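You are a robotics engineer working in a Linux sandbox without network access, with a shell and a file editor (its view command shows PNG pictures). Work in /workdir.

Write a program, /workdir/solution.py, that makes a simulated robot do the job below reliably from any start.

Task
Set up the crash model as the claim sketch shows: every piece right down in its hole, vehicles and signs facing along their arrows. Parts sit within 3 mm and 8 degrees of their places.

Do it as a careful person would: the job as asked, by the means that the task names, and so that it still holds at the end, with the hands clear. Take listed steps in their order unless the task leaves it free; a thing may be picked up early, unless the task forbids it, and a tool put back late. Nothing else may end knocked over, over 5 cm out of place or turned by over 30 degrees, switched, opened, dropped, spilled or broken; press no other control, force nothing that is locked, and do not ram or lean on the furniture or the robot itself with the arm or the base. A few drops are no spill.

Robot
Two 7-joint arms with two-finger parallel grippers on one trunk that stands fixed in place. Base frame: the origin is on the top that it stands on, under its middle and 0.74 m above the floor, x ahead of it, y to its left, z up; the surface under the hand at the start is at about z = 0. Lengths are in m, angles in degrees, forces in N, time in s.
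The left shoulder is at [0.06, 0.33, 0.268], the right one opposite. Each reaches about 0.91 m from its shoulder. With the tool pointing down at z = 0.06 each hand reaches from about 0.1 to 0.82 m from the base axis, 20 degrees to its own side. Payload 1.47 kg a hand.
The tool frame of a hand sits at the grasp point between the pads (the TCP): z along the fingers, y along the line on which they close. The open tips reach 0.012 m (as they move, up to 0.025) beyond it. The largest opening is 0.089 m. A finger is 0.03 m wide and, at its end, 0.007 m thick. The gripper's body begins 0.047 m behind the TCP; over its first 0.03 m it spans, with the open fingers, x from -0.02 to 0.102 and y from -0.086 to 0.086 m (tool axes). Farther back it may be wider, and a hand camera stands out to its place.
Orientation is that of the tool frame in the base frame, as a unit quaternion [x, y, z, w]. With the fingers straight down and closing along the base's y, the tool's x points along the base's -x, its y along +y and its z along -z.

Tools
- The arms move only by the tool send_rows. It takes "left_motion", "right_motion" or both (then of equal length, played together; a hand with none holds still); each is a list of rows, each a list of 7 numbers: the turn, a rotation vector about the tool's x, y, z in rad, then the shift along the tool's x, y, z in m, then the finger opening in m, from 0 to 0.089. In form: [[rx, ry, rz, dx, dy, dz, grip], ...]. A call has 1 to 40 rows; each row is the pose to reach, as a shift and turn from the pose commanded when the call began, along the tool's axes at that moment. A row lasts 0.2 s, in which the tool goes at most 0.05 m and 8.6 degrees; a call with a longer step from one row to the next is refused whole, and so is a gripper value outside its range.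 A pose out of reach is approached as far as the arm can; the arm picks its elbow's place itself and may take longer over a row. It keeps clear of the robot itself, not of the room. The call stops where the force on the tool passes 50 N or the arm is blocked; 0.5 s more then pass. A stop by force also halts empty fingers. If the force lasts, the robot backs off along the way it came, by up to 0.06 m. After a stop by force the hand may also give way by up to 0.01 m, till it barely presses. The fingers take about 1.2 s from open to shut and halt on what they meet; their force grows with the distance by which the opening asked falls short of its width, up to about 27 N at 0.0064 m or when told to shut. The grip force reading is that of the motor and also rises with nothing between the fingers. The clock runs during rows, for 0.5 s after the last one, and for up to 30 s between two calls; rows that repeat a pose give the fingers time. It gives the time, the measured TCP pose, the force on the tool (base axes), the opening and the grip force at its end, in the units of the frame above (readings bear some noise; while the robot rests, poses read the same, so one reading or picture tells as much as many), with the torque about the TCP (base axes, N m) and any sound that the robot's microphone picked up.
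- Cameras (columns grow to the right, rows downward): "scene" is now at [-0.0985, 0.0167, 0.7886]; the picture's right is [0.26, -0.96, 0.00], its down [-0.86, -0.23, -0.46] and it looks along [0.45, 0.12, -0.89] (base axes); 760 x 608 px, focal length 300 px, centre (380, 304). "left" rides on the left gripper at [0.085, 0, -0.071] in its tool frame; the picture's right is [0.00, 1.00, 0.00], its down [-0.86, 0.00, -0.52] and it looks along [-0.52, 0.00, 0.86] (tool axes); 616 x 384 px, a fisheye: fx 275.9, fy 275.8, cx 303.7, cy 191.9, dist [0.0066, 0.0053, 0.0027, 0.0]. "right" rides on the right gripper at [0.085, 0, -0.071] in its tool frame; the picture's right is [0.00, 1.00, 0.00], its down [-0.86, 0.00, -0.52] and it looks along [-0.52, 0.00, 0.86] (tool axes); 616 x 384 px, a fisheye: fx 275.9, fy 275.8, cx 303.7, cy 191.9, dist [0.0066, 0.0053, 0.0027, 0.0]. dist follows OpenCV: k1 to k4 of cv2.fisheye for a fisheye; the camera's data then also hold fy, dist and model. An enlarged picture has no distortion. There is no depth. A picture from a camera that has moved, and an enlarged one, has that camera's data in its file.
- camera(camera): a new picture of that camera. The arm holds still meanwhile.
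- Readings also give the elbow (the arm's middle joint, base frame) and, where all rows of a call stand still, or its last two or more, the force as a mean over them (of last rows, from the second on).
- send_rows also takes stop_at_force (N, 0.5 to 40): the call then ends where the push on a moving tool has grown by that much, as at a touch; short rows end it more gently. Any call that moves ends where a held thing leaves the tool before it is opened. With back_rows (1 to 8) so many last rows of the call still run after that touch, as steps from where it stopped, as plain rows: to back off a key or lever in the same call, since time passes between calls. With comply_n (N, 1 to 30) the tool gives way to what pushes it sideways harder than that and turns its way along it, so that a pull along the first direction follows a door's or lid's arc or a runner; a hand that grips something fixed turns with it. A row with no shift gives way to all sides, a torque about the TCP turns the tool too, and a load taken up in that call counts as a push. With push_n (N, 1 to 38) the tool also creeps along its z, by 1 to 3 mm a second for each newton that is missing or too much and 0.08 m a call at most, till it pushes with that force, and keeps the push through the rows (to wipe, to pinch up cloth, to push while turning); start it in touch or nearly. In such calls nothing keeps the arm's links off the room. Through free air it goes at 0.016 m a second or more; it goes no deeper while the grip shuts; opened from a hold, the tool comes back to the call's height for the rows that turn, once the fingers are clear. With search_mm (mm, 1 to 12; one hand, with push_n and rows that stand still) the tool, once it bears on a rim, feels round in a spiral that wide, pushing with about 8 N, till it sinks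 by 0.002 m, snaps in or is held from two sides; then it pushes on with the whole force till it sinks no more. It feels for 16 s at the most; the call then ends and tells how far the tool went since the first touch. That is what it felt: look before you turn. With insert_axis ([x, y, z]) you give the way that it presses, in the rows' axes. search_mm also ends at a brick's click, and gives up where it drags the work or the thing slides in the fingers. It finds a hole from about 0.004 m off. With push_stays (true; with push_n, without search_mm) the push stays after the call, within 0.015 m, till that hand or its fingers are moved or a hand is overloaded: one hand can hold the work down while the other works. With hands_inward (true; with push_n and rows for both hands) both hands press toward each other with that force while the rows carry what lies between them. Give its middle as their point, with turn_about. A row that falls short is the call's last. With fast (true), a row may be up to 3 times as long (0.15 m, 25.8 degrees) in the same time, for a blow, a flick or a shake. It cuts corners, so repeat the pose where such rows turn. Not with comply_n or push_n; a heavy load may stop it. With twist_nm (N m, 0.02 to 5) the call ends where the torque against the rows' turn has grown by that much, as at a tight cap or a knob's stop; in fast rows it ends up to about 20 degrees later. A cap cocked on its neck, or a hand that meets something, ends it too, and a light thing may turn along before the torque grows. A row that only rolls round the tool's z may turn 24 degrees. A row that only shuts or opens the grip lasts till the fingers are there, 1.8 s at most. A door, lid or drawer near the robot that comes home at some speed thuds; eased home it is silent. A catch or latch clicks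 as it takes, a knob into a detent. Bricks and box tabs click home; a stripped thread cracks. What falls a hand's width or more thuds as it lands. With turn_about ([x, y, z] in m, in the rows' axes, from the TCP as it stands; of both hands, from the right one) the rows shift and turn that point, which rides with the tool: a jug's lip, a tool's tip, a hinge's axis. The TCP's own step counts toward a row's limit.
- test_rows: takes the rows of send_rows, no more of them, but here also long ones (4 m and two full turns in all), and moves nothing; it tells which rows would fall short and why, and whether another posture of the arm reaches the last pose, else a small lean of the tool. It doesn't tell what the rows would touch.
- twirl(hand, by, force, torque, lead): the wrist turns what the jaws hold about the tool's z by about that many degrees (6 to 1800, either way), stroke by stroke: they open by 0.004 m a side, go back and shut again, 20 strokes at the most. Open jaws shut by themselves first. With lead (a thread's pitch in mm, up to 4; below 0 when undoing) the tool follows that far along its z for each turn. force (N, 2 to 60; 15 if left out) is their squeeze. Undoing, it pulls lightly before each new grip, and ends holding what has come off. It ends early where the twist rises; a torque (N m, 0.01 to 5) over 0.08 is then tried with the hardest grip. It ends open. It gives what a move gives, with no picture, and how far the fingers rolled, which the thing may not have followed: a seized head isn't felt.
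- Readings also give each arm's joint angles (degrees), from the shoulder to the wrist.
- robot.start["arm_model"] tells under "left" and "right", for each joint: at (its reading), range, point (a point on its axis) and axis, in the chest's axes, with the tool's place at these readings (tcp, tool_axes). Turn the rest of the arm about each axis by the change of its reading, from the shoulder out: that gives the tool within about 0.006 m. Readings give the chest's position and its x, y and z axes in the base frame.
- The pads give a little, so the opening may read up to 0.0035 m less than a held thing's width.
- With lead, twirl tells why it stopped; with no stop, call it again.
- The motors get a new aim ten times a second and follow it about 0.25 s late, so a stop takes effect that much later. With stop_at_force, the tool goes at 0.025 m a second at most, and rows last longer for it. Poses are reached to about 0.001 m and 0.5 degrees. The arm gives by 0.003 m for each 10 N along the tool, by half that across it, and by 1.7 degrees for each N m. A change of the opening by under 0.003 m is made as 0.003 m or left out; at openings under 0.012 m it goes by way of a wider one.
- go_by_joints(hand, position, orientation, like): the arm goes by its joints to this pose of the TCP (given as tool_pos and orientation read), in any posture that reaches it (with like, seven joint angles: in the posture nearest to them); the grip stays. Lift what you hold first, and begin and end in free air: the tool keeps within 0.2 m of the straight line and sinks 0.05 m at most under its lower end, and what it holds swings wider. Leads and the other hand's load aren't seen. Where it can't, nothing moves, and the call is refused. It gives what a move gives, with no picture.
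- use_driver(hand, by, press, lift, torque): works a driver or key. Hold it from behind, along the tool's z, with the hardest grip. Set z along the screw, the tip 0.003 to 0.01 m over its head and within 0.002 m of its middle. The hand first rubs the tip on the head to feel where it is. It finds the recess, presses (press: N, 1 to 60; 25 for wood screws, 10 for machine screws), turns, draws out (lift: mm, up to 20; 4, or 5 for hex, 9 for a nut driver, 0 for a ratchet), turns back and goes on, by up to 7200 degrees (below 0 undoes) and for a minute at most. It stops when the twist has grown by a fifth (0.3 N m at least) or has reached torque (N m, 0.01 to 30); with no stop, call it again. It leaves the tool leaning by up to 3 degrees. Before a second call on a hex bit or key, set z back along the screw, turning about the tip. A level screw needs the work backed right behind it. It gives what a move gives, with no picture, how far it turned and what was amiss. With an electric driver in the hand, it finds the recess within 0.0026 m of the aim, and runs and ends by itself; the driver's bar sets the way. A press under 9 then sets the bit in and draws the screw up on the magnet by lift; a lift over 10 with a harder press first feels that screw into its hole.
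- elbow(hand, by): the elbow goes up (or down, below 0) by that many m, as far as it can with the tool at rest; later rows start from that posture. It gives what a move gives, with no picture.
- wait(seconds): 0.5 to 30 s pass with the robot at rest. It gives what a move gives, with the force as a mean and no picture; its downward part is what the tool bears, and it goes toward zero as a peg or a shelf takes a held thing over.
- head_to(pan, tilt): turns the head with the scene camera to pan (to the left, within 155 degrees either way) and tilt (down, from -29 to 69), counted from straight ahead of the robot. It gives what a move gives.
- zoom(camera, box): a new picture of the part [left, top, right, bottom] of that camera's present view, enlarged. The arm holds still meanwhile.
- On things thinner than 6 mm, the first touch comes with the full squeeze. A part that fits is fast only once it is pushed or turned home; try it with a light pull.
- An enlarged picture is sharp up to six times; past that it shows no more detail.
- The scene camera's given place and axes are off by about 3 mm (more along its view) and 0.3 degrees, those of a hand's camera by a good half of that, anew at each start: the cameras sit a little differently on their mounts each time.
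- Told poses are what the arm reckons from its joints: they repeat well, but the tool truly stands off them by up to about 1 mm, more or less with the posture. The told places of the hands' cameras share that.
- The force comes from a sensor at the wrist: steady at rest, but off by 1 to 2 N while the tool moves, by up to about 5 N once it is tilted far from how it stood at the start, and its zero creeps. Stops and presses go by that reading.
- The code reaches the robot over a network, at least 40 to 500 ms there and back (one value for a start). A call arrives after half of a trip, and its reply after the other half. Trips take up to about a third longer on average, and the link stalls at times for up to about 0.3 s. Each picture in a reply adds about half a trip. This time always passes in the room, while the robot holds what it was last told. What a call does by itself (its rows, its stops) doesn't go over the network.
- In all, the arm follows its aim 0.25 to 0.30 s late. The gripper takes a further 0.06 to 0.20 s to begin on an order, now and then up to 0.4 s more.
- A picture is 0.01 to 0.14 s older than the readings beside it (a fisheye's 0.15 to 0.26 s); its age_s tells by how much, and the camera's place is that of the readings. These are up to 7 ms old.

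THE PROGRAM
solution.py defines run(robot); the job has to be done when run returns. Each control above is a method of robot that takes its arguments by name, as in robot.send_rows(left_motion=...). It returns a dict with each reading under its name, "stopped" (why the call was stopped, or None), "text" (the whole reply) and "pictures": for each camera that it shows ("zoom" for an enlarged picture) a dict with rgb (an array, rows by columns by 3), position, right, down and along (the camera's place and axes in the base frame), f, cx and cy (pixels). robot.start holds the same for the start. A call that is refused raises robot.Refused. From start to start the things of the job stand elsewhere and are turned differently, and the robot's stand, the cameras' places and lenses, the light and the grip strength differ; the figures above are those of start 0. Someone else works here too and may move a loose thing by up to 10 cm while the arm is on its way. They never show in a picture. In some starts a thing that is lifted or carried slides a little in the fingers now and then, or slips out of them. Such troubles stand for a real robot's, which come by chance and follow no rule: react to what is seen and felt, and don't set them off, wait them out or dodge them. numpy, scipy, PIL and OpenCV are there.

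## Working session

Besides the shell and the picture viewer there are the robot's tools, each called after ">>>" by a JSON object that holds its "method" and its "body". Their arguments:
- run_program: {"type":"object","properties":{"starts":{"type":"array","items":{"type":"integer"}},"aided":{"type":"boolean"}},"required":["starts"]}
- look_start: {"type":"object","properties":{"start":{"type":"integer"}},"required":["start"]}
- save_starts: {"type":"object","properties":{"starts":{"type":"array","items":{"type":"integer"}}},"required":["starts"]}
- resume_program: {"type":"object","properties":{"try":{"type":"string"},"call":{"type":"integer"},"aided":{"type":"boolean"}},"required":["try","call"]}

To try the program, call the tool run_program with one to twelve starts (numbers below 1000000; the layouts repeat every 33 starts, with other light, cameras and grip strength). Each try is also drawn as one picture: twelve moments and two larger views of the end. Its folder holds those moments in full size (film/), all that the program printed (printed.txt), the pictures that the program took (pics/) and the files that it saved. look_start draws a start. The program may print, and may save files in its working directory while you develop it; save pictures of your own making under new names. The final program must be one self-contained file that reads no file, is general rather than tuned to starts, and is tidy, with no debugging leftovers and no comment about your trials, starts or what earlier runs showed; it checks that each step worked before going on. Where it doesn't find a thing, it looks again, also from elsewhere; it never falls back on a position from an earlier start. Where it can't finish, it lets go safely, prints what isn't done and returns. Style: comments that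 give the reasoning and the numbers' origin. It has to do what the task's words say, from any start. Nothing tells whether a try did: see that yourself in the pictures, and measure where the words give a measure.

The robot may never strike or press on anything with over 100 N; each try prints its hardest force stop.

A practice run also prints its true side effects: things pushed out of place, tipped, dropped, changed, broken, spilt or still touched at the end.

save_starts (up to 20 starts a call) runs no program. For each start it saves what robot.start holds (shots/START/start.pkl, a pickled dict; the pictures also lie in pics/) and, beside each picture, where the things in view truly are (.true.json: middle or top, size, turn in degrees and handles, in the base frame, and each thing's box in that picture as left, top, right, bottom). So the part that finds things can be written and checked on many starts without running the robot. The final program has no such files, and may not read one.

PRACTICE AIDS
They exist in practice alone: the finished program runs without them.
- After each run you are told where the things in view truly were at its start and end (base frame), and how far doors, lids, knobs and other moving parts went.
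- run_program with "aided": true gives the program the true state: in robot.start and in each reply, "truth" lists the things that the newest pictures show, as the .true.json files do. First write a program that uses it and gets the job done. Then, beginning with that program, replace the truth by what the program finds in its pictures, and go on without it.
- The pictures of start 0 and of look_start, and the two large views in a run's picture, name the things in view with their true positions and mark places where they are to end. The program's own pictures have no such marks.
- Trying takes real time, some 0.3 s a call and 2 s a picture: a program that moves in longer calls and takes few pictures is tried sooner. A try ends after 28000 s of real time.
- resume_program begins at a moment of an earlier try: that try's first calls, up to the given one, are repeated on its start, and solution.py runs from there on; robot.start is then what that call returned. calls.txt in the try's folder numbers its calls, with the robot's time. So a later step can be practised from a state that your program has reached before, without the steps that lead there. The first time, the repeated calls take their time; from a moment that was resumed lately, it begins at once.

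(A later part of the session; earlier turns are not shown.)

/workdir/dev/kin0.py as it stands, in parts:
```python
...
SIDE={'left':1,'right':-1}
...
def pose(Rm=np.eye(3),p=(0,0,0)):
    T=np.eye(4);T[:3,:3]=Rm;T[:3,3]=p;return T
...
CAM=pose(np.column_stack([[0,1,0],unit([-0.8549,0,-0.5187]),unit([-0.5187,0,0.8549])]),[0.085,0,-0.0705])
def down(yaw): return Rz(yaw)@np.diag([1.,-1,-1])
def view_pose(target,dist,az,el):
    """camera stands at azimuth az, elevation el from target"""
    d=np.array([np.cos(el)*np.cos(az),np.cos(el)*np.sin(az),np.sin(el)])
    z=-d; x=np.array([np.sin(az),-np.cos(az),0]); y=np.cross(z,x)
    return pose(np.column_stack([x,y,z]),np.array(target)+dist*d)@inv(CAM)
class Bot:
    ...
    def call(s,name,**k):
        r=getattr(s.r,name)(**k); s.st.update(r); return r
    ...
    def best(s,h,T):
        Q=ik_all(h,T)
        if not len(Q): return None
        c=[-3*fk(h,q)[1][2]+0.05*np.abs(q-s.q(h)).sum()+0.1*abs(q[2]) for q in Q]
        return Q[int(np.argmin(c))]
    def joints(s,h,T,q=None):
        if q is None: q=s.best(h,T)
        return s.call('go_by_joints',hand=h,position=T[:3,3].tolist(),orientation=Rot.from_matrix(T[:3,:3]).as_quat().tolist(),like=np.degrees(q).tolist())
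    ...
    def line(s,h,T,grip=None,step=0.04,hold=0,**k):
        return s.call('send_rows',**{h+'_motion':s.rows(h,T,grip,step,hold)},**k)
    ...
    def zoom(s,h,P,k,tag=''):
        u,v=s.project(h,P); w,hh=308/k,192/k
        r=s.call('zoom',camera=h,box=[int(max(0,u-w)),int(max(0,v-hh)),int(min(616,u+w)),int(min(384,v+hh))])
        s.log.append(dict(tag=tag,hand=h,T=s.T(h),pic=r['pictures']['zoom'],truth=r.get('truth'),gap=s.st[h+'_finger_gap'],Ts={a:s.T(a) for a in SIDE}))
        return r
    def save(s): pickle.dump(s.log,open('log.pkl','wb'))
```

>>> {"method": "run_program", "body": {"starts": [0], "aided": true}}

```text
start 0: the program ran to its end; ended at 66 s after 41 calls; force stops 0; side effects: none; picture: runs/005_start0/film.png
truly, at the start (base frame, m): model pickup middle [0.224, -0.329, 0.018], turned -170.0 degrees; model car middle [0.082, 0.164, 0.016], turned -158.0 degrees; model bus middle [0.453, 0.381, 0.023], turned 13.0 degrees; model van middle [0.353, -0.333, 0.019], turned -89.0 degrees; model barrel middle [0.161, 0.576, 0.016], turned -118.0 degrees; model barrel middle [0.176, -0.159, 0.016], turned -60.0 degrees; impact marker middle [0.315, -0.2, 0.04], turned -90.0 degrees; stop sign middle [0.375, -0.143, 0.046], turned -90.0 degrees; stop sign middle [0.345, 0.361, 0.046], turned -97.0 degrees; speed limit sign middle [0.358, 0.471, 0.046], turned -97.0 degrees; school sign middle [0.484, -0.238, 0.039], turned -153.0 degrees; model street lamp middle [0.435, -0.198, 0.05], turned -90.0 degrees; model tree middle [0.431, -0.338, 0.035], turned -89.0 degrees; model tree middle [0.46, 0.336, 0.035], turned 63.0 degrees; model piece holder middle [0.34, -0.195, 0.009], turned -90.0 degrees; claim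 sketch middle [0.621, -0.105, 0.133], turned -90.0 degrees
truly, at the end (base frame, m): model pickup middle [0.224, -0.329, 0.018], turned -170.0 degrees; model car middle [0.082, 0.164, 0.016], turned -158.0 degrees; model bus middle [0.453, 0.381, 0.023], turned 13.0 degrees; model van middle [0.353, -0.333, 0.019], turned -89.0 degrees; model barrel middle [0.161, 0.576, 0.016], turned -118.0 degrees; model barrel middle [0.176, -0.159, 0.016], turned -60.0 degrees; impact marker middle [0.315, -0.2, 0.04], turned -90.0 degrees; stop sign middle [0.375, -0.143, 0.046], turned -90.0 degrees; stop sign middle [0.345, 0.361, 0.046], turned -97.0 degrees; speed limit sign middle [0.358, 0.471, 0.046], turned -97.0 degrees; school sign middle [0.484, -0.238, 0.039], turned -153.0 degrees; model street lamp middle [0.435, -0.198, 0.05], turned -90.0 degrees; model tree middle [0.431, -0.338, 0.035], turned -89.0 degrees; model tree middle [0.46, 0.336, 0.035], turned 63.0 degrees; crossroads board middle [0.35, 0.12, 0.01], turned -90.0 degrees; model piece holder middle [0.34, -0.195, 0.009], turned -90.0 degrees
', 'centre': [0.358, 0.471, 0.046], 'size': [0.022, 0.014, 0.074], 'yaw': -97.0, 'tilt': 0, 'foot_top_z': [0.009, 0.083]}, {'name': 'school sign', 'centre': [0.484, -0.238, 0.039], 'size': [0.034, 0.014, 0.078], 'yaw': -153.0, 'tilt': 0, 'foot_top_z': [0.0, 0.078]}, {'name': 'model street lamp', 'centre': [0.435, -0.198, 0.05], 'size': [0.014, 0.014, 0.081], 'yaw': -90.0, 'tilt': 0, 'foot_top_z': [0.009, 0.09]}, {'name': 'model tree', 'centre': [0.431, -0.338, 0.035], 'size': [0.032, 0.032, 0.069], 'yaw': -89.0, 'tilt': 0, 'foot_top_z': [0.0, 0.069]}, {'name': 'model tree', 'centre': [0.46, 0.336, 0.035], 'size': [0.032, 0.032, 0.069], 'yaw': 63.0, 'tilt':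 0, 'foot_top_z': [0.0, 0.069]}, {'name': 'model piece holder', 'centre': [0.34, -0.195, 0.009], 'size': [0.17, 0.24, 0.018], 'yaw': -90.0, 'tilt': 0, 'foot_top_z': [0.0, 0.018]}, {'name': 'claim sketch', 'centre': [0.621, -0.105, 0.133], 'size': [0.42, 0.193, 0.265], 'yaw': -90.0, 'tilt': 0, 'foot_top_z': [0.0, 0.265]}]
van 180 30 None [ -26.  -36.    0.  174. -141.  -20.  -60.] [ -22.  -35.   -1.  173. -146.  -18.  -53.] [ 0.0008  0.0006 -0.0002] 9.3 26.706080198287964 []
van -90 35 None [ -33.   17.    1.  126. -155.  -53. -140.] [ -31.   17.   -1.  126. -154.  -53. -141.] [-0.0003 -0.0001 -0.    ] 15.2 44.49698328971863 []
tree -100 30 None [ -29.   25.   -4.  114. -147.  -58. -135.] [ -31.   25.   -1.  114. -148.  -58. -134.] [ 0.0004 -0.0004  0.0002] 19.5 57.365604400634766 []
school 200 40 None [  12.    4.   -5.  128. -171.  -30.  -20.] [   1.    4.    7.  128. -174.  -30.  -17.] [-0.0005 -0.0002 -0.0006] 25.6 74.97690987586975 []
school 120 35 None [-53.   2.  83. 137. -36.  49. -65.] [-32.   1.  62. 136. -34.  49. -66.] [0.0008 0.0002 0.0006] 32.7 96.22946882247925 []
barrel 0 35 None [ 17. -16.  17. 155.  20.  63.  20.] [ 36. -16.  -2. 155.  15.  62.  24.] [0.0004 0.     0.0002] 39.0 113.09660410881042 []
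barrel 90 30 None [ 41.  -5.  30. 145.  -7.  66. -15.] [ 48.  -5.  24. 145.  -8.  67. -14.] [-0.0004  0.0004  0.0009] 44.3 127.93620681762695 []
car -60 30 None [ 40.   1.  41. 147.  61.  19.  85.] [ 58.   1.  24. 147.  62.  20.  84.] [ 0.0001 -0.0008 -0.0013] 51.2 143.5998466014862 []
hole 180 58 None [  49.   12.    5.  126.   -2.   41. -125.] [  58.   12.   -4.  126.    0.   42. -127.] [ 0.0004 -0.0002  0.0004] 60.3 164.35487151145935 []
hole 180 80 None [  45.   25.   -1.  106.   17.   65. -145.] [  34.   26.   11.  106.   11.   64. -141.] [0.0002 0.0002 0.0005] 65.1 175.40625739097595 []
```

```bash
cd /workdir; cat > dev/mont.py <<'EOF'
import sys,pickle,cv2,numpy as np
def mont(ims,cols,out='/workdir/v/m.png'):
    h=max(i.shape[0] for i in ims);w=max(i.shape[1] for i in ims)
    ims=[cv2.copyMakeBorder(i,0,h-i.shape[0],0,w-i.shape[1],0) for i in ims]
    while len(ims)%cols: ims.append(np.zeros_like(ims[0]))
    cv2.imwrite(out,np.vstack([np.hstack(ims[i:i+cols]) for i in range(0,len(ims),cols)]))
if __name__=='__main__':
    L=pickle.load(open(sys.argv[1]+'/log.pkl','rb'))
    a=int(sys.argv[2]);b=int(sys.argv[3])
    mont([l['pic']['rgb'][::-1,::-1,::-1].copy() for l in L[a:b]],int(sys.argv[4]) if len(sys.argv)>4 else 3)
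EOF
python3 dev/mont.py runs/005_start0 0 10; cat runs/005_start0/pics/*zoom.json | head -c 600; ls runs/005_start0
```

```text
{"position": [0.1805, -0.332, 0.1192], "right": [0.0034, 1.0, -0.0004], "down": [0.4971, -0.0013, 0.8676], "along": [0.8677, -0.0031, -0.4972], "f": 1064.5, "cx": 310.8, "cy": 311.5, "age_s": 0.206}{"position": [0.3529, -0.4967, 0.1345], "right": [-1.0, -0.0021, -0.0012], "down": [-0.0021, 0.5749, 0.8182], "along": [-0.0011, 0.8182, -0.5749], "f": 1064.5, "cx": 310.8, "cy": 311.5, "age_s": 0.205}{"position": [0.4008, -0.5091, 0.1348], "right": [-0.9842, 0.1771, -0.0007], "down": [0.0881, 0.4928, 0.8657], "along": [0.1537, 0.8519, -0.5005], "f": 919.8, "cx": 306.8, "cy": 311.0, "age_s": 0.224}{calls.txt
film
film.png
log.pkl
pics
printed.txt
solution.py
```

View /workdir/v/m.png

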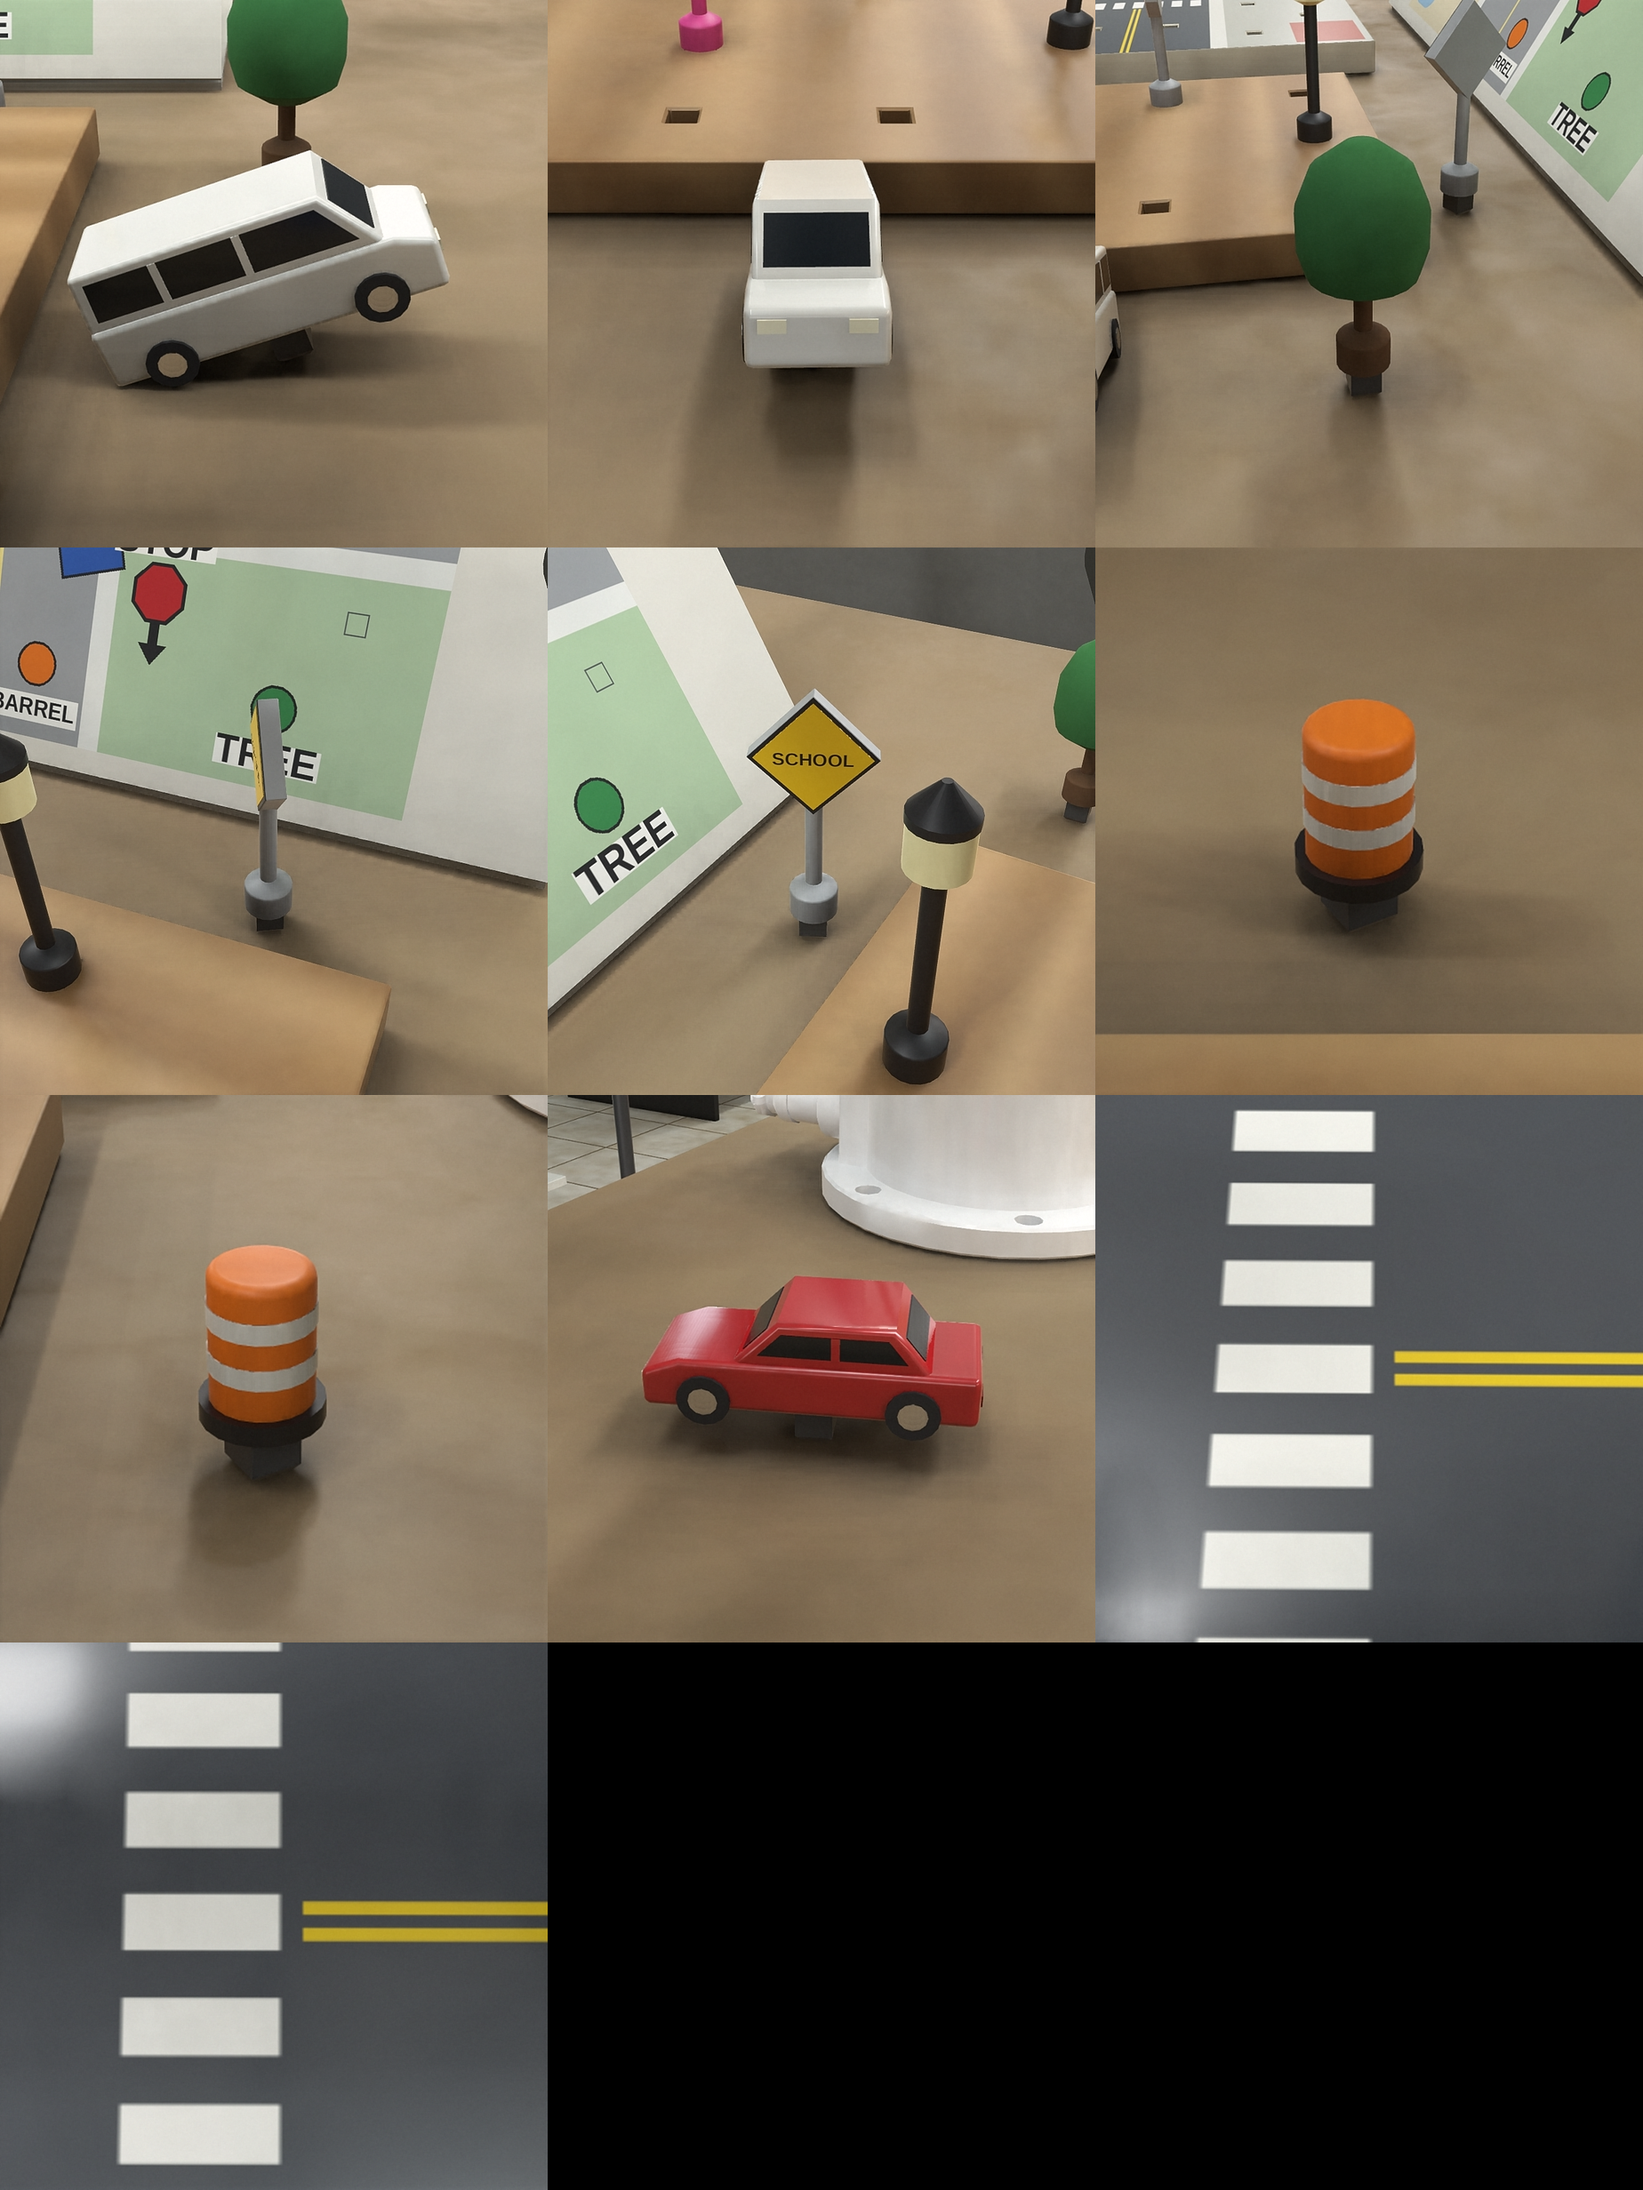

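```bash
cd /workdir; cat > dev/e2.py <<'EOF'
def run(robot):
    import os
    b=Bot(robot); t0=[time.time(),0]
    print('start',time.time(),os.cpu_count(),os.getcwd())
    def tick(s):
        t=time.time(); print(s,'real %.2f sim %.2f'%(t-t0[0],b.st['time_s']-t0[1])); t0[0]=t; t0[1]=b.st['time_s']
    b.call('wait',seconds=0.5); tick('wait.5')
    b.call('wait',seconds=5); tick('wait5')
    T=b.T('right'); T[2,3]+=0.05
    b.line('right',T,step=0.002); tick('rows25')
    T[2,3]-=0.05
    b.line('right',T,step=0.049); tick('rows2')
    b.call('camera',camera='scene'); tick('scene')
    b.call('camera',camera='right'); tick('right')
    b.call('zoom',camera='right',box=[200,100,300,200]); tick('zoomr')
    b.call('zoom',camera='scene',box=[200,100,300,200]); tick('zooms')
    r=robot.test_rows(right_motion=[[0,0,0,0,0.3,0,0.089],[0,0,0,0,0.9,0,0.089]]); tick('test'); print(r)
    A=np.random.rand(3000,300)
    for i in range(20): (A*A+A).max(1)
    tick('cpu')
    print('end',time.time())
EOF
cat dev/kin0.py dev/e2.py > solution.py; python3 -c "
import numpy as np,time
t=time.time();A=np.random.rand(3000,300)
for i in range(20): (A*A+A).max(1)
print(time.time()-t)"
```

```text
0.048004865646362305
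```

>>> {"method": "run_program", "body": {"starts": [0,1,2,3,4,5]}}

```text
start 0: the program ran to its end; ended at 16 s after 9 calls; force stops 0; side effects: none; picture: runs/006_start0/film.png
truly, at the start (base frame, m): model pickup middle [0.224, -0.329, 0.018], turned -170.0 degrees; model car middle [0.082, 0.164, 0.016], turned -158.0 degrees; model bus middle [0.453, 0.381, 0.023], turned 13.0 degrees; model van middle [0.353, -0.333, 0.019], turned -89.0 degrees; model barrel middle [0.161, 0.576, 0.016], turned -118.0 degrees; model barrel middle [0.176, -0.159, 0.016], turned -60.0 degrees; impact marker middle [0.315, -0.2, 0.04], turned -90.0 degrees; stop sign middle [0.375, -0.143, 0.046], turned -90.0 degrees; stop sign middle [0.345, 0.361, 0.046], turned -97.0 degrees; speed limit sign middle [0.358, 0.471, 0.046], turned -97.0 degrees; school sign middle [0.484, -0.238, 0.039], turned -153.0 degrees; model street lamp middle [0.435, -0.198, 0.05], turned -90.0 degrees; model tree middle [0.431, -0.338, 0.035], turned -89.0 degrees; model tree middle [0.46, 0.336, 0.035], turned 63.0 degrees; model piece holder middle [0.34, -0.195, 0.009], turned -90.0 degrees; claim sketch middle [0.621, -0.105, 0.133], turned -90.0 degrees
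truly, at the end (base frame, m): model pickup middle [0.224, -0.329, 0.018], turned -170.0 degrees; model car middle [0.082, 0.164, 0.016], turned -158.0 degrees; model bus middle [0.453, 0.381, 0.023], turned 13.0 degrees; model van middle [0.353, -0.333, 0.019], turned -89.0 degrees; model barrel middle [0.161, 0.576, 0.016], turned -118.0 degrees; model barrel middle [0.176, -0.159, 0.016], turned -60.0 degrees; impact marker middle [0.315, -0.2, 0.04], turned -90.0 degrees; stop sign middle [0.375, -0.143, 0.046], turned -90.0 degrees; stop sign middle [0.345, 0.361, 0.046], turned -97.0 degrees; speed limit sign middle [0.358, 0.471, 0.046], turned -97.0 degrees; school sign middle [0.484, -0.238, 0.039], turned -153.0 degrees; model street lamp middle [0.435, -0.198, 0.05], turned -90.0 degrees; model tree middle [0.431, -0.338, 0.035], turned -89.0 degrees; model tree middle [0.46, 0.336, 0.035], turned 63.0 degrees; model piece holder middle [0.34, -0.195, 0.009], turned -90.0 degrees; claim sketch middle [0.621, -0.105, 0.133], turned -90.0 degrees
start 1798449856.6140625 2 /workdir/runs/006_start0
wait.5 real 2.69 sim 1.10
wait5 real 12.37 sim 5.80
rows25 real 14.96 sim 5.90
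rows2 real 3.22 sim 1.10
scene real 2.00 sim 0.00
right real 2.35 sim 0.00
zoomr real 2.13 sim 0.00
zooms real 1.83 sim 0.00
test real 1.71 sim 0.00
{'stopped': None, 'text': 'right hand would fall short: row 2 (row 2: the arm would meet the other arm; short by 0.536 m and 0.0 degrees; no clear posture reaches the last pose from here)', 'right hand would fall short': 'row 2 (row 2: the arm would meet the other arm; short by 0.536 m and 0.0 degrees; no clear posture reaches the last pose from here)', 'pictures': {}}
cpu real 0.03 sim 0.00
end 1798449899.8867562

start 1: the program ran to its end; ended at 15 s after 9 calls; force stops 0; side effects: none; picture: runs/006_start1/film.png
truly, at the start (base frame, m): model pickup middle [0.14, 0.063, 0.018], turned -26.0 degrees; model car middle [0.183, 0.424, 0.016], turned -158.0 degrees; model bus middle [0.364, 0.624, 0.022], turned -136.0 degrees; model van middle [0.091, -0.089, 0.019], turned 14.0 degrees; model barrel middle [0.16, 0.245, 0.016], turned 91.0 degrees; model barrel middle [0.409, -0.336, 0.016], turned 112.0 degrees; model hydrant middle [0.491, 0.482, 0.018], turned -95.0 degrees; impact marker middle [0.322, -0.194, 0.04], turned -88.0 degrees; stop sign middle [0.38, -0.135, 0.046], turned -88.0 degrees; stop sign middle [0.375, 0.377, 0.046], turned -90.0 degrees; speed limit sign middle [0.375, 0.487, 0.046], turned -90.0 degrees; school sign middle [0.288, -0.311, 0.039], turned -71.0 degrees; model street lamp middle [0.442, -0.188, 0.05], turned -88.0 degrees; model tree middle [0.174, -0.16, 0.035], turned -73.0 degrees; model tree middle [0.468, 0.393, 0.035], turned 110.0 degrees; model piece holder middle [0.347, -0.188, 0.009], turned -88.0 degrees
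truly, at the end (base frame, m): model pickup middle [0.14, 0.063, 0.018], turned -26.0 degrees; model car middle [0.183, 0.424, 0.016], turned -158.0 degrees; model bus middle [0.364, 0.624, 0.022], turned -136.0 degrees; model van middle [0.091, -0.089, 0.019], turned 14.0 degrees; model barrel middle [0.16, 0.245, 0.016], turned 91.0 degrees; model barrel middle [0.409, -0.336, 0.016], turned 112.0 degrees; model hydrant middle [0.491, 0.482, 0.018], turned -95.0 degrees; impact marker middle [0.322, -0.194, 0.04], turned -88.0 degrees; stop sign middle [0.38, -0.135, 0.046], turned -88.0 degrees; stop sign middle [0.375, 0.377, 0.046], turned -90.0 degrees; speed limit sign middle [0.375, 0.487, 0.046], turned -90.0 degrees; school sign middle [0.288, -0.311, 0.039], turned -71.0 degrees; model street lamp middle [0.442, -0.188, 0.05], turned -88.0 degrees; model tree middle [0.174, -0.16, 0.035], turned -73.0 degrees; model tree middle [0.468, 0.393, 0.035], turned 110.0 degrees; model piece holder middle [0.347, -0.188, 0.009], turned -88.0 degrees
start 1798449851.678344 2 /workdir/runs/006_start1
wait.5 real 2.62 sim 1.10
wait5 real 11.34 sim 5.70
rows25 real 13.14 sim 5.70
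rows2 real 3.05 sim 1.00
scene real 1.50 sim 0.00
right real 2.31 sim 0.00
zoomr real 1.98 sim 0.00
zooms real 1.59 sim 0.00
test real 1.54 sim 0.00
{'stopped': None, 'text': 'right hand would fall short: row 1, 2 (row 1: the arm would meet the other arm; short by 0.024 m and 0.0 degrees; no clear posture reaches the last pose from here)', 'right hand would fall short': 'row 1, 2 (row 1: the arm would meet the other arm; short by 0.024 m and 0.0 degrees; no clear posture reaches the last pose from here)', 'pictures': {}}
cpu real 0.03 sim 0.00
end 1798449890.7628186

start 2: the program ran to its end; ended at 16 s after 9 calls; force stops 0; side effects: none; picture: runs/006_start2/film.png
truly, at the start (base frame, m): model pickup middle [0.099, -0.16, 0.018], turned 84.0 degrees; model car middle [0.321, 0.49, 0.016], turned 123.0 degrees; model bus middle [0.201, 0.484, 0.022], turned -25.0 degrees; model van middle [0.226, -0.304, 0.029], turned -93.0 degrees; model barrel middle [0.43, 0.356, 0.016], turned -178.0 degrees; model barrel middle [0.189, -0.411, 0.016], turned 160.0 degrees; model hydrant middle [0.433, 0.226, 0.018], turned -172.0 degrees; impact marker middle [0.287, -0.282, 0.04], turned -93.0 degrees; stop sign middle [0.349, -0.228, 0.046], turned -93.0 degrees; stop sign middle [0.315, 0.258, 0.046], turned -89.0 degrees; speed limit sign middle [0.314, 0.368, 0.046], turned -89.0 degrees; school sign middle [0.416, -0.406, 0.013], turned -31.0 degrees; model street lamp middle [0.407, -0.286, 0.05], turned -93.0 degrees; model tree middle [0.322, -0.556, 0.016], turned -26.0 degrees; model tree middle [0.403, 0.461, 0.035], turned -107.0 degrees; leaflet middle [0.574, 0.245, 0.133], turned -90.0 degrees
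truly, at the end (base frame, m): model pickup middle [0.099, -0.16, 0.018], turned 84.0 degrees; model car middle [0.321, 0.49, 0.016], turned 123.0 degrees; model bus middle [0.201, 0.484, 0.022], turned -25.0 degrees; model van middle [0.226, -0.304, 0.029], turned -93.0 degrees; model barrel middle [0.43, 0.356, 0.016], turned -178.0 degrees; model barrel middle [0.189, -0.411, 0.016], turned 160.0 degrees; model hydrant middle [0.433, 0.226, 0.018], turned -172.0 degrees; impact marker middle [0.287, -0.282, 0.04], turned -93.0 degrees; stop sign middle [0.349, -0.228, 0.046], turned -93.0 degrees; stop sign middle [0.315, 0.258, 0.046], turned -89.0 degrees; speed limit sign middle [0.314, 0.368, 0.046], turned -89.0 degrees; school sign middle [0.416, -0.406, 0.013], turned -31.0 degrees; model street lamp middle [0.407, -0.286, 0.05], turned -93.0 degrees; model tree middle [0.322, -0.556, 0.016], turned -26.0 degrees; model tree middle [0.403, 0.461, 0.035], turned -107.0 degrees; leaflet middle [0.574, 0.245, 0.133], turned -90.0 degrees
start 1798449879.9675348 2 /workdir/runs/006_start2
wait.5 real 2.89 sim 1.20
wait5 real 12.11 sim 5.70
rows25 real 12.57 sim 6.00
rows2 real 3.00 sim 1.20
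scene real 1.68 sim 0.00
right real 2.28 sim 0.00
zoomr real 1.91 sim 0.00
zooms real 2.25 sim 0.00
test real 2.08 sim 0.00
{'stopped': None, 'text': 'right hand would fall short: row 1, 2 (row 1: the arm would meet the other arm; short by 0.032 m and 0.0 degrees; no clear posture reaches the last pose from here)', 'right hand would fall short': 'row 1, 2 (row 1: the arm would meet the other arm; short by 0.032 m and 0.0 degrees; no clear posture reaches the last pose from here)', 'pictures': {}}
cpu real 0.03 sim 0.00
end 1798449920.7787123

start 3: the program ran to its end; ended at 19 s after 9 calls; force stops 0; side effects: none; picture: runs/006_start3/film.png
truly, at the start (base frame, m): model pickup middle [0.128, -0.239, 0.018], turned 44.0 degrees; model car middle [0.062, 0.236, 0.016], turned -147.0 degrees; model bus middle [0.445, 0.439, 0.021], turned -149.0 degrees; model van middle [0.433, -0.182, 0.014], turned 175.0 degrees; model barrel middle [0.187, 0.328, 0.009], turned -95.0 degrees; model barrel middle [0.39, -0.418, 0.016], turned 141.0 degrees; model hydrant middle [0.241, 0.457, 0.018], turned 56.0 degrees; impact marker middle [0.315, -0.3, 0.04], turned -90.0 degrees; stop sign middle [0.375, -0.243, 0.046], turned -90.0 degrees; stop sign middle [0.375, 0.277, 0.046], turned -90.0 degrees; speed limit sign middle [0.375, 0.387, 0.046], turned -90.0 degrees; school sign middle [0.465, -0.404, 0.039], turned 45.0 degrees; model street lamp middle [0.435, -0.298, 0.05], turned -90.0 degrees; model tree middle [0.3, -0.199, 0.035], turned 121.0 degrees; model tree middle [0.351, 0.474, 0.035], turned -137.0 degrees; crossroads board middle [0.35, 0.02, 0.01], turned -90.0 degrees
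truly, at the end (base frame, m): model pickup middle [0.128, -0.239, 0.018], turned 44.0 degrees; model car middle [0.062, 0.236, 0.016], turned -147.0 degrees; model bus middle [0.445, 0.439, 0.021], turned -149.0 degrees; model van middle [0.433, -0.182, 0.014], turned 175.0 degrees; model barrel middle [0.187, 0.328, 0.009], turned -95.0 degrees; model barrel middle [0.39, -0.418, 0.016], turned 141.0 degrees; model hydrant middle [0.241, 0.457, 0.018], turned 56.0 degrees; impact marker middle [0.315, -0.3, 0.04], turned -90.0 degrees; stop sign middle [0.375, -0.243, 0.046], turned -90.0 degrees; stop sign middle [0.375, 0.277, 0.046], turned -90.0 degrees; speed limit sign middle [0.375, 0.387, 0.046], turned -90.0 degrees; school sign middle [0.465, -0.404, 0.039], turned 45.0 degrees; model street lamp middle [0.435, -0.298, 0.05], turned -90.0 degrees; model tree middle [0.3, -0.199, 0.035], turned 121.0 degrees; model tree middle [0.351, 0.474, 0.035], turned -137.0 degrees; crossroads board middle [0.35, 0.02, 0.01], turned -90.0 degrees
start 1798449882.3037863 2 /workdir/runs/006_start3
wait.5 real 3.11 sim 1.30
wait5 real 12.47 sim 6.20
rows25 real 12.97 sim 6.40
rows2 real 4.21 sim 1.50
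scene real 2.37 sim 0.00
right real 3.38 sim 0.00
zoomr real 3.01 sim 0.00
zooms real 3.20 sim 0.00
test real 2.54 sim 0.00
{'stopped': None, 'text': 'right hand would fall short: row 1, 2 (row 1: the arm would meet the other arm; short by 0.109 m and 0.0 degrees; no clear posture reaches the last pose from here)', 'right hand would fall short': 'row 1, 2 (row 1: the arm would meet the other arm; short by 0.109 m and 0.0 degrees; no clear posture reaches the last pose from here)', 'pictures': {}}
cpu real 0.03 sim 0.00
end 1798449929.5985496

start 4: the program ran to its end; ended at 15 s after 9 calls; force stops 0; side effects: none; picture: runs/006_start4/film.png
truly, at the start (base frame, m): model pickup middle [0.323, -0.349, 0.019], turned 37.0 degrees; model car middle [0.167, 0.309, 0.016], turned 40.0 degrees; model bus middle [0.188, 0.496, 0.014], turned 165.0 degrees; model van middle [0.185, -0.334, 0.021], turned -71.0 degrees; model barrel middle [0.379, 0.552, 0.016], turned -63.0 degrees; model barrel middle [0.074, -0.19, 0.016], turned -165.0 degrees; model hydrant middle [0.083, 0.096, 0.018], turned 149.0 degrees; impact marker middle [0.256, -0.247, 0.04], turned -96.0 degrees; stop sign middle [0.321, -0.196, 0.046], turned -96.0 degrees; stop sign middle [0.339, 0.311, 0.046], turned -90.0 degrees; speed limit sign middle [0.339, 0.421, 0.046], turned -90.0 degrees; school sign middle [0.444, -0.195, 0.039], turned -94.0 degrees; model street lamp middle [0.375, -0.257, 0.05], turned -96.0 degrees; model tree middle [0.104, -0.024, 0.035], turned 154.0 degrees; model tree middle [0.3, 0.464, 0.035], turned 159.0 degrees; leaflet middle [0.568, 0.268, 0.133], turned -90.0 degrees
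truly, at the end (base frame, m): model pickup middle [0.323, -0.349, 0.019], turned 37.0 degrees; model car middle [0.167, 0.309, 0.016], turned 40.0 degrees; model bus middle [0.188, 0.496, 0.014], turned 165.0 degrees; model van middle [0.185, -0.334, 0.021], turned -71.0 degrees; model barrel middle [0.379, 0.552, 0.016], turned -63.0 degrees; model barrel middle [0.074, -0.19, 0.016], turned -165.0 degrees; model hydrant middle [0.083, 0.096, 0.018], turned 149.0 degrees; impact marker middle [0.256, -0.247, 0.04], turned -96.0 degrees; stop sign middle [0.321, -0.196, 0.046], turned -96.0 degrees; stop sign middle [0.339, 0.311, 0.046], turned -90.0 degrees; speed limit sign middle [0.339, 0.421, 0.046], turned -90.0 degrees; school sign middle [0.444, -0.195, 0.039], turned -94.0 degrees; model street lamp middle [0.375, -0.257, 0.05], turned -96.0 degrees; model tree middle [0.104, -0.024, 0.035], turned 154.0 degrees; model tree middle [0.3, 0.464, 0.035], turned 159.0 degrees; leaflet middle [0.568, 0.268, 0.133], turned -90.0 degrees
start 1798449848.9216962 2 /workdir/runs/006_start4
wait.5 real 2.23 sim 1.10
wait5 real 11.69 sim 5.70
rows25 real 14.32 sim 5.70
rows2 real 3.51 sim 1.10
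scene real 1.74 sim 0.00
right real 2.07 sim 0.00
zoomr real 2.00 sim 0.00
zooms real 1.63 sim 0.00
test real 1.56 sim 0.00
{'stopped': None, 'text': 'right hand would fall short: row 2 (row 2: the arm would meet the other arm; short by 0.534 m and 0.0 degrees; no clear posture reaches the last pose from here)', 'right hand would fall short': 'row 2 (row 2: the arm would meet the other arm; short by 0.534 m and 0.0 degrees; no clear posture reaches the last pose from here)', 'pictures': {}}
cpu real 0.06 sim 0.00
end 1798449889.7284722

start 5: the program ran to its end; ended at 16 s after 9 calls; force stops 0; side effects: none; picture: runs/006_start5/film.png
truly, at the start (base frame, m): model pickup middle [0.185, -0.104, 0.018], turned -125.0 degrees; model car middle [0.134, 0.451, 0.016], turned -178.0 degrees; model bus middle [0.178, 0.558, 0.014], turned 83.0 degrees; model van middle [0.342, -0.249, 0.019], turned 21.0 degrees; model barrel middle [0.359, 0.427, 0.016], turned 142.0 degrees; model barrel middle [0.285, -0.204, 0.016], turned -75.0 degrees; model hydrant middle [0.49, 0.43, 0.018], turned 60.0 degrees; impact marker middle [0.342, -0.076, 0.04], turned -91.0 degrees; stop sign middle [0.403, -0.021, 0.046], turned -91.0 degrees; stop sign middle [0.375, 0.477, 0.046], turned -90.0 degrees; speed limit sign middle [0.375, 0.587, 0.046], turned -90.0 degrees; school sign middle [0.446, -0.25, 0.039], turned -98.0 degrees; model street lamp middle [0.462, -0.077, 0.05], turned -91.0 degrees; model tree middle [0.073, 0.113, 0.035], turned 51.0 degrees; model tree middle [0.384, 0.692, 0.035], turned 77.0 degrees; crossroads board middle [0.35, 0.22, 0.01], turned -90.0 degrees
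truly, at the end (base frame, m): model pickup middle [0.185, -0.104, 0.018], turned -125.0 degrees; model car middle [0.134, 0.451, 0.016], turned -178.0 degrees; model bus middle [0.178, 0.558, 0.014], turned 83.0 degrees; model van middle [0.342, -0.249, 0.019], turned 21.0 degrees; model barrel middle [0.359, 0.427, 0.016], turned 142.0 degrees; model barrel middle [0.285, -0.204, 0.016], turned -75.0 degrees; model hydrant middle [0.49, 0.43, 0.018], turned 60.0 degrees; impact marker middle [0.342, -0.076, 0.04], turned -91.0 degrees; stop sign middle [0.403, -0.021, 0.046], turned -91.0 degrees; stop sign middle [0.375, 0.477, 0.046], turned -90.0 degrees; speed limit sign middle [0.375, 0.587, 0.046], turned -90.0 degrees; school sign middle [0.446, -0.25, 0.039], turned -98.0 degrees; model street lamp middle [0.462, -0.077, 0.05], turned -91.0 degrees; model tree middle [0.073, 0.113, 0.035], turned 51.0 degrees; model tree middle [0.384, 0.692, 0.035], turned 77.0 degrees; crossroads board middle [0.35, 0.22, 0.01], turned -90.0 degrees
start 1798449850.1499896 2 /workdir/runs/006_start5
wait.5 real 2.46 sim 1.20
wait5 real 12.02 sim 5.70
rows25 real 13.09 sim 5.80
rows2 real 3.45 sim 1.10
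scene real 1.86 sim 0.00
right real 2.62 sim 0.00
zoomr real 2.15 sim 0.00
zooms real 1.88 sim 0.00
test real 1.95 sim 0.00
{'stopped': None, 'text': 'right hand would fall short: row 1, 2 (row 1: the arm is stretched; short by 0.022 m and 0.0 degrees; no clear posture reaches the last pose from here)', 'right hand would fall short': 'row 1, 2 (row 1: the arm is stretched; short by 0.022 m and 0.0 degrees; no clear posture reaches the last pose from here)', 'pictures': {}}
cpu real 0.03 sim 0.00
end 1798449891.6652129
```

```bash
cd /workdir; ls runs; for d in $(ls -d runs/* | tail -6); do grep -E "^(start|end)" $d/printed.txt; done; cat $(ls -d runs/* | tail -1)/printed.txt
```

```text
002_start1
004_start0
005_start0
006_start0
006_start1
006_start2
006_start3
006_start4
006_start5
start 1798449856.6140625 2 /workdir/runs/006_start0
end 1798449899.8867562
start 1798449851.678344 2 /workdir/runs/006_start1
end 1798449890.7628186
start 1798449879.9675348 2 /workdir/runs/006_start2
end 1798449920.7787123
start 1798449882.3037863 2 /workdir/runs/006_start3
end 1798449929.5985496
start 1798449848.9216962 2 /workdir/runs/006_start4
end 1798449889.7284722
start 1798449850.1499896 2 /workdir/runs/006_start5
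end 1798449891.6652129
start 1798449850.1499896 2 /workdir/runs/006_start5
wait.5 real 2.46 sim 1.20
wait5 real 12.02 sim 5.70
rows25 real 13.09 sim 5.80
rows2 real 3.45 sim 1.10
scene real 1.86 sim 0.00
right real 2.62 sim 0.00
zoomr real 2.15 sim 0.00
zooms real 1.88 sim 0.00
test real 1.95 sim 0.00
{'stopped': None, 'text': 'right hand would fall short: row 1, 2 (row 1: the arm is stretched; short by 0.022 m and 0.0 degrees; no clear posture reaches the last pose from here)', 'right hand would fall short': 'row 1, 2 (row 1: the arm is stretched; short by 0.022 m and 0.0 degrees; no clear posture reaches the last pose from here)', 'pictures': {}}
cpu real 0.03 sim 0.00
end 1798449891.6652129
```

```bash
cd /workdir; cat > dev/e3.py <<'EOF'
def run(robot):
    b=Bot(robot); things=robot.start['truth']
    def get(n,i=0): return [t for t in things if n in t['name']][i]
    key=tuple(round(1000*x) for x in get('pickup')['centre'][:2])
    start={(128,-239):3,(323,-349):4,(367,-316):13,(250,-461):27,(374,-490):12,(140,63):1,(224,-329):0,(99,-160):2}[key]
    def goto(h,T):
        q=b.best(h,T)
        if q is None: return False
        Th=T.copy(); Th[2,3]=max(0.2,T[2,3])
        try:
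            cur=b.T(h)
            if cur[2,3]<0.19: cur[2,3]=0.2; b.line(h,cur)
            b.joints(h,Th,q); b.line(h,T); return True
        except robot.Refused as e: return False
    def visit(h,t,views,k,d=0.22):
        P=np.array(t['centre'])
        for az,el in views:
            T=view_pose(P,d,np.radians(az+t['yaw']),np.radians(el))
            W=T[:3,3]-0.25*T[:3,2]
            if max(W[0],(T@CAM)[0,3])>0.56: continue
            if goto(h,T): b.zoom(h,P,k,t['name']); b.log[-1]['thing']=t
    def park(h): goto(h,pose(down(0),[0.3,0.55*SIDE[h],0.3]))
    V=[(0,88),(90,25),(-90,25),(0,30),(180,30),(135,45),(-45,45)]
    if start==3:
        park('left'); visit('right',get('van'),V,4.5); visit('right',get('pickup'),[(90,25),(0,30),(180,30),(0,88),(40,45)],4.5)
        park('right'); visit('left',get('barrel'),[(0,88),(90,30),(0,30),(180,30)],6,0.17)
    if start==4:
        park('right'); visit('left',get('bus'),V,4); visit('left',get('hydrant'),[(180,25),(90,25),(135,45),(0,88)],6,0.18)
    if start==13:
        park('left'); visit('right',get('pickup'),V,4.5); park('right'); visit('left',get('car'),V,4.5)
    if start==27:
        park('right'); visit('left',get('hydrant'),[(0,88),(90,30),(-90,30),(0,30),(180,30)],6,0.17)
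        park('left'); visit('right',get('tree',0) if get('tree',0)['tilt'] else get('tree',1),[(0,88),(90,30),(-90,30),(0,30),(180,30)],4.5)
        visit('right',get('school'),[(-90,20),(90,20),(0,20),(180,20)],4)
    if start==1:
        park('left')
        for n in ['marker','stop','lamp']:
            t=get(n) if n!='stop' else min([t for t in things if 'stop' in t['name']],key=lambda t:t['centre'][1])
            visit('right',t,[(-90,22),(180,22),(-135,45)],4)
        park('right'); visit('left',get('speed'),[(-90,22),(180,22),(-135,45),(0,22)],4)
    if start==0:
        park('left')
        for x,y in [(0.28,0.03),(0.42,0.03),(0.28,0.2),(0.42,0.2)]:
            if goto('right',view_pose([x,y,0.02],0.25,np.pi,np.radians(80))): b.zoom('right',[x,y,0.02],2.2,'board')
        P=[0.39,0.10,0.02]
        for az,el in [(180,60),(180,88),(-90,35)]:
            if goto('right',view_pose(P,0.15,np.radians(az),np.radians(el))): b.zoom('right',P,5,'hole')
        P=[0.585,-0.105,0.12]
        if goto('right',view_pose(P,0.36,np.pi,np.radians(35))):
            b.zoom('right',P,1.6,'sketch')
            for dy in (-0.08,0.08):
                for dz in (-0.055,0.055): b.zoom('right',np.array(P)+[dz*0.5,dy,dz],3.2,'sketch')
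        P=[0.585,0.36,0.13]; park('right')
        if goto('left',view_pose(P,0.36,np.pi,np.radians(35))):
            for dy in (-0.1,0.1):
                for dz in (-0.06,0.06): b.zoom('left',np.array(P)+[dz*0.5,dy,dz],3,'leaflet')
    if start==2:
        P=np.array([0.33,0.05,0.2])
        park('right')
        for yaw in (90,0):
            goto('left',pose(down(np.radians(yaw+180)),P))
            goto('right',view_pose(P+[0,0,0.03],0.3,np.radians(-90),np.radians(0)))
            b.zoom('right',P+[0,0,0.1],1.2,'grip')
            for g in (0.089,0.06,0.03,0.012,0.0):
                b.line('left',b.T('left'),grip=g); b.zoom('right',P+[0,0,0.025],3.5,'grip'); b.log[-1]['gapL']=b.st['left_finger_gap']
                if yaw==90: b.zoom('left',P,1.3,'own')
            b.line('left',b.T('left'),grip=0.089)
    b.save()
EOF
cat dev/kin0.py dev/e3.py > solution.py
```

```text
(no output)
```

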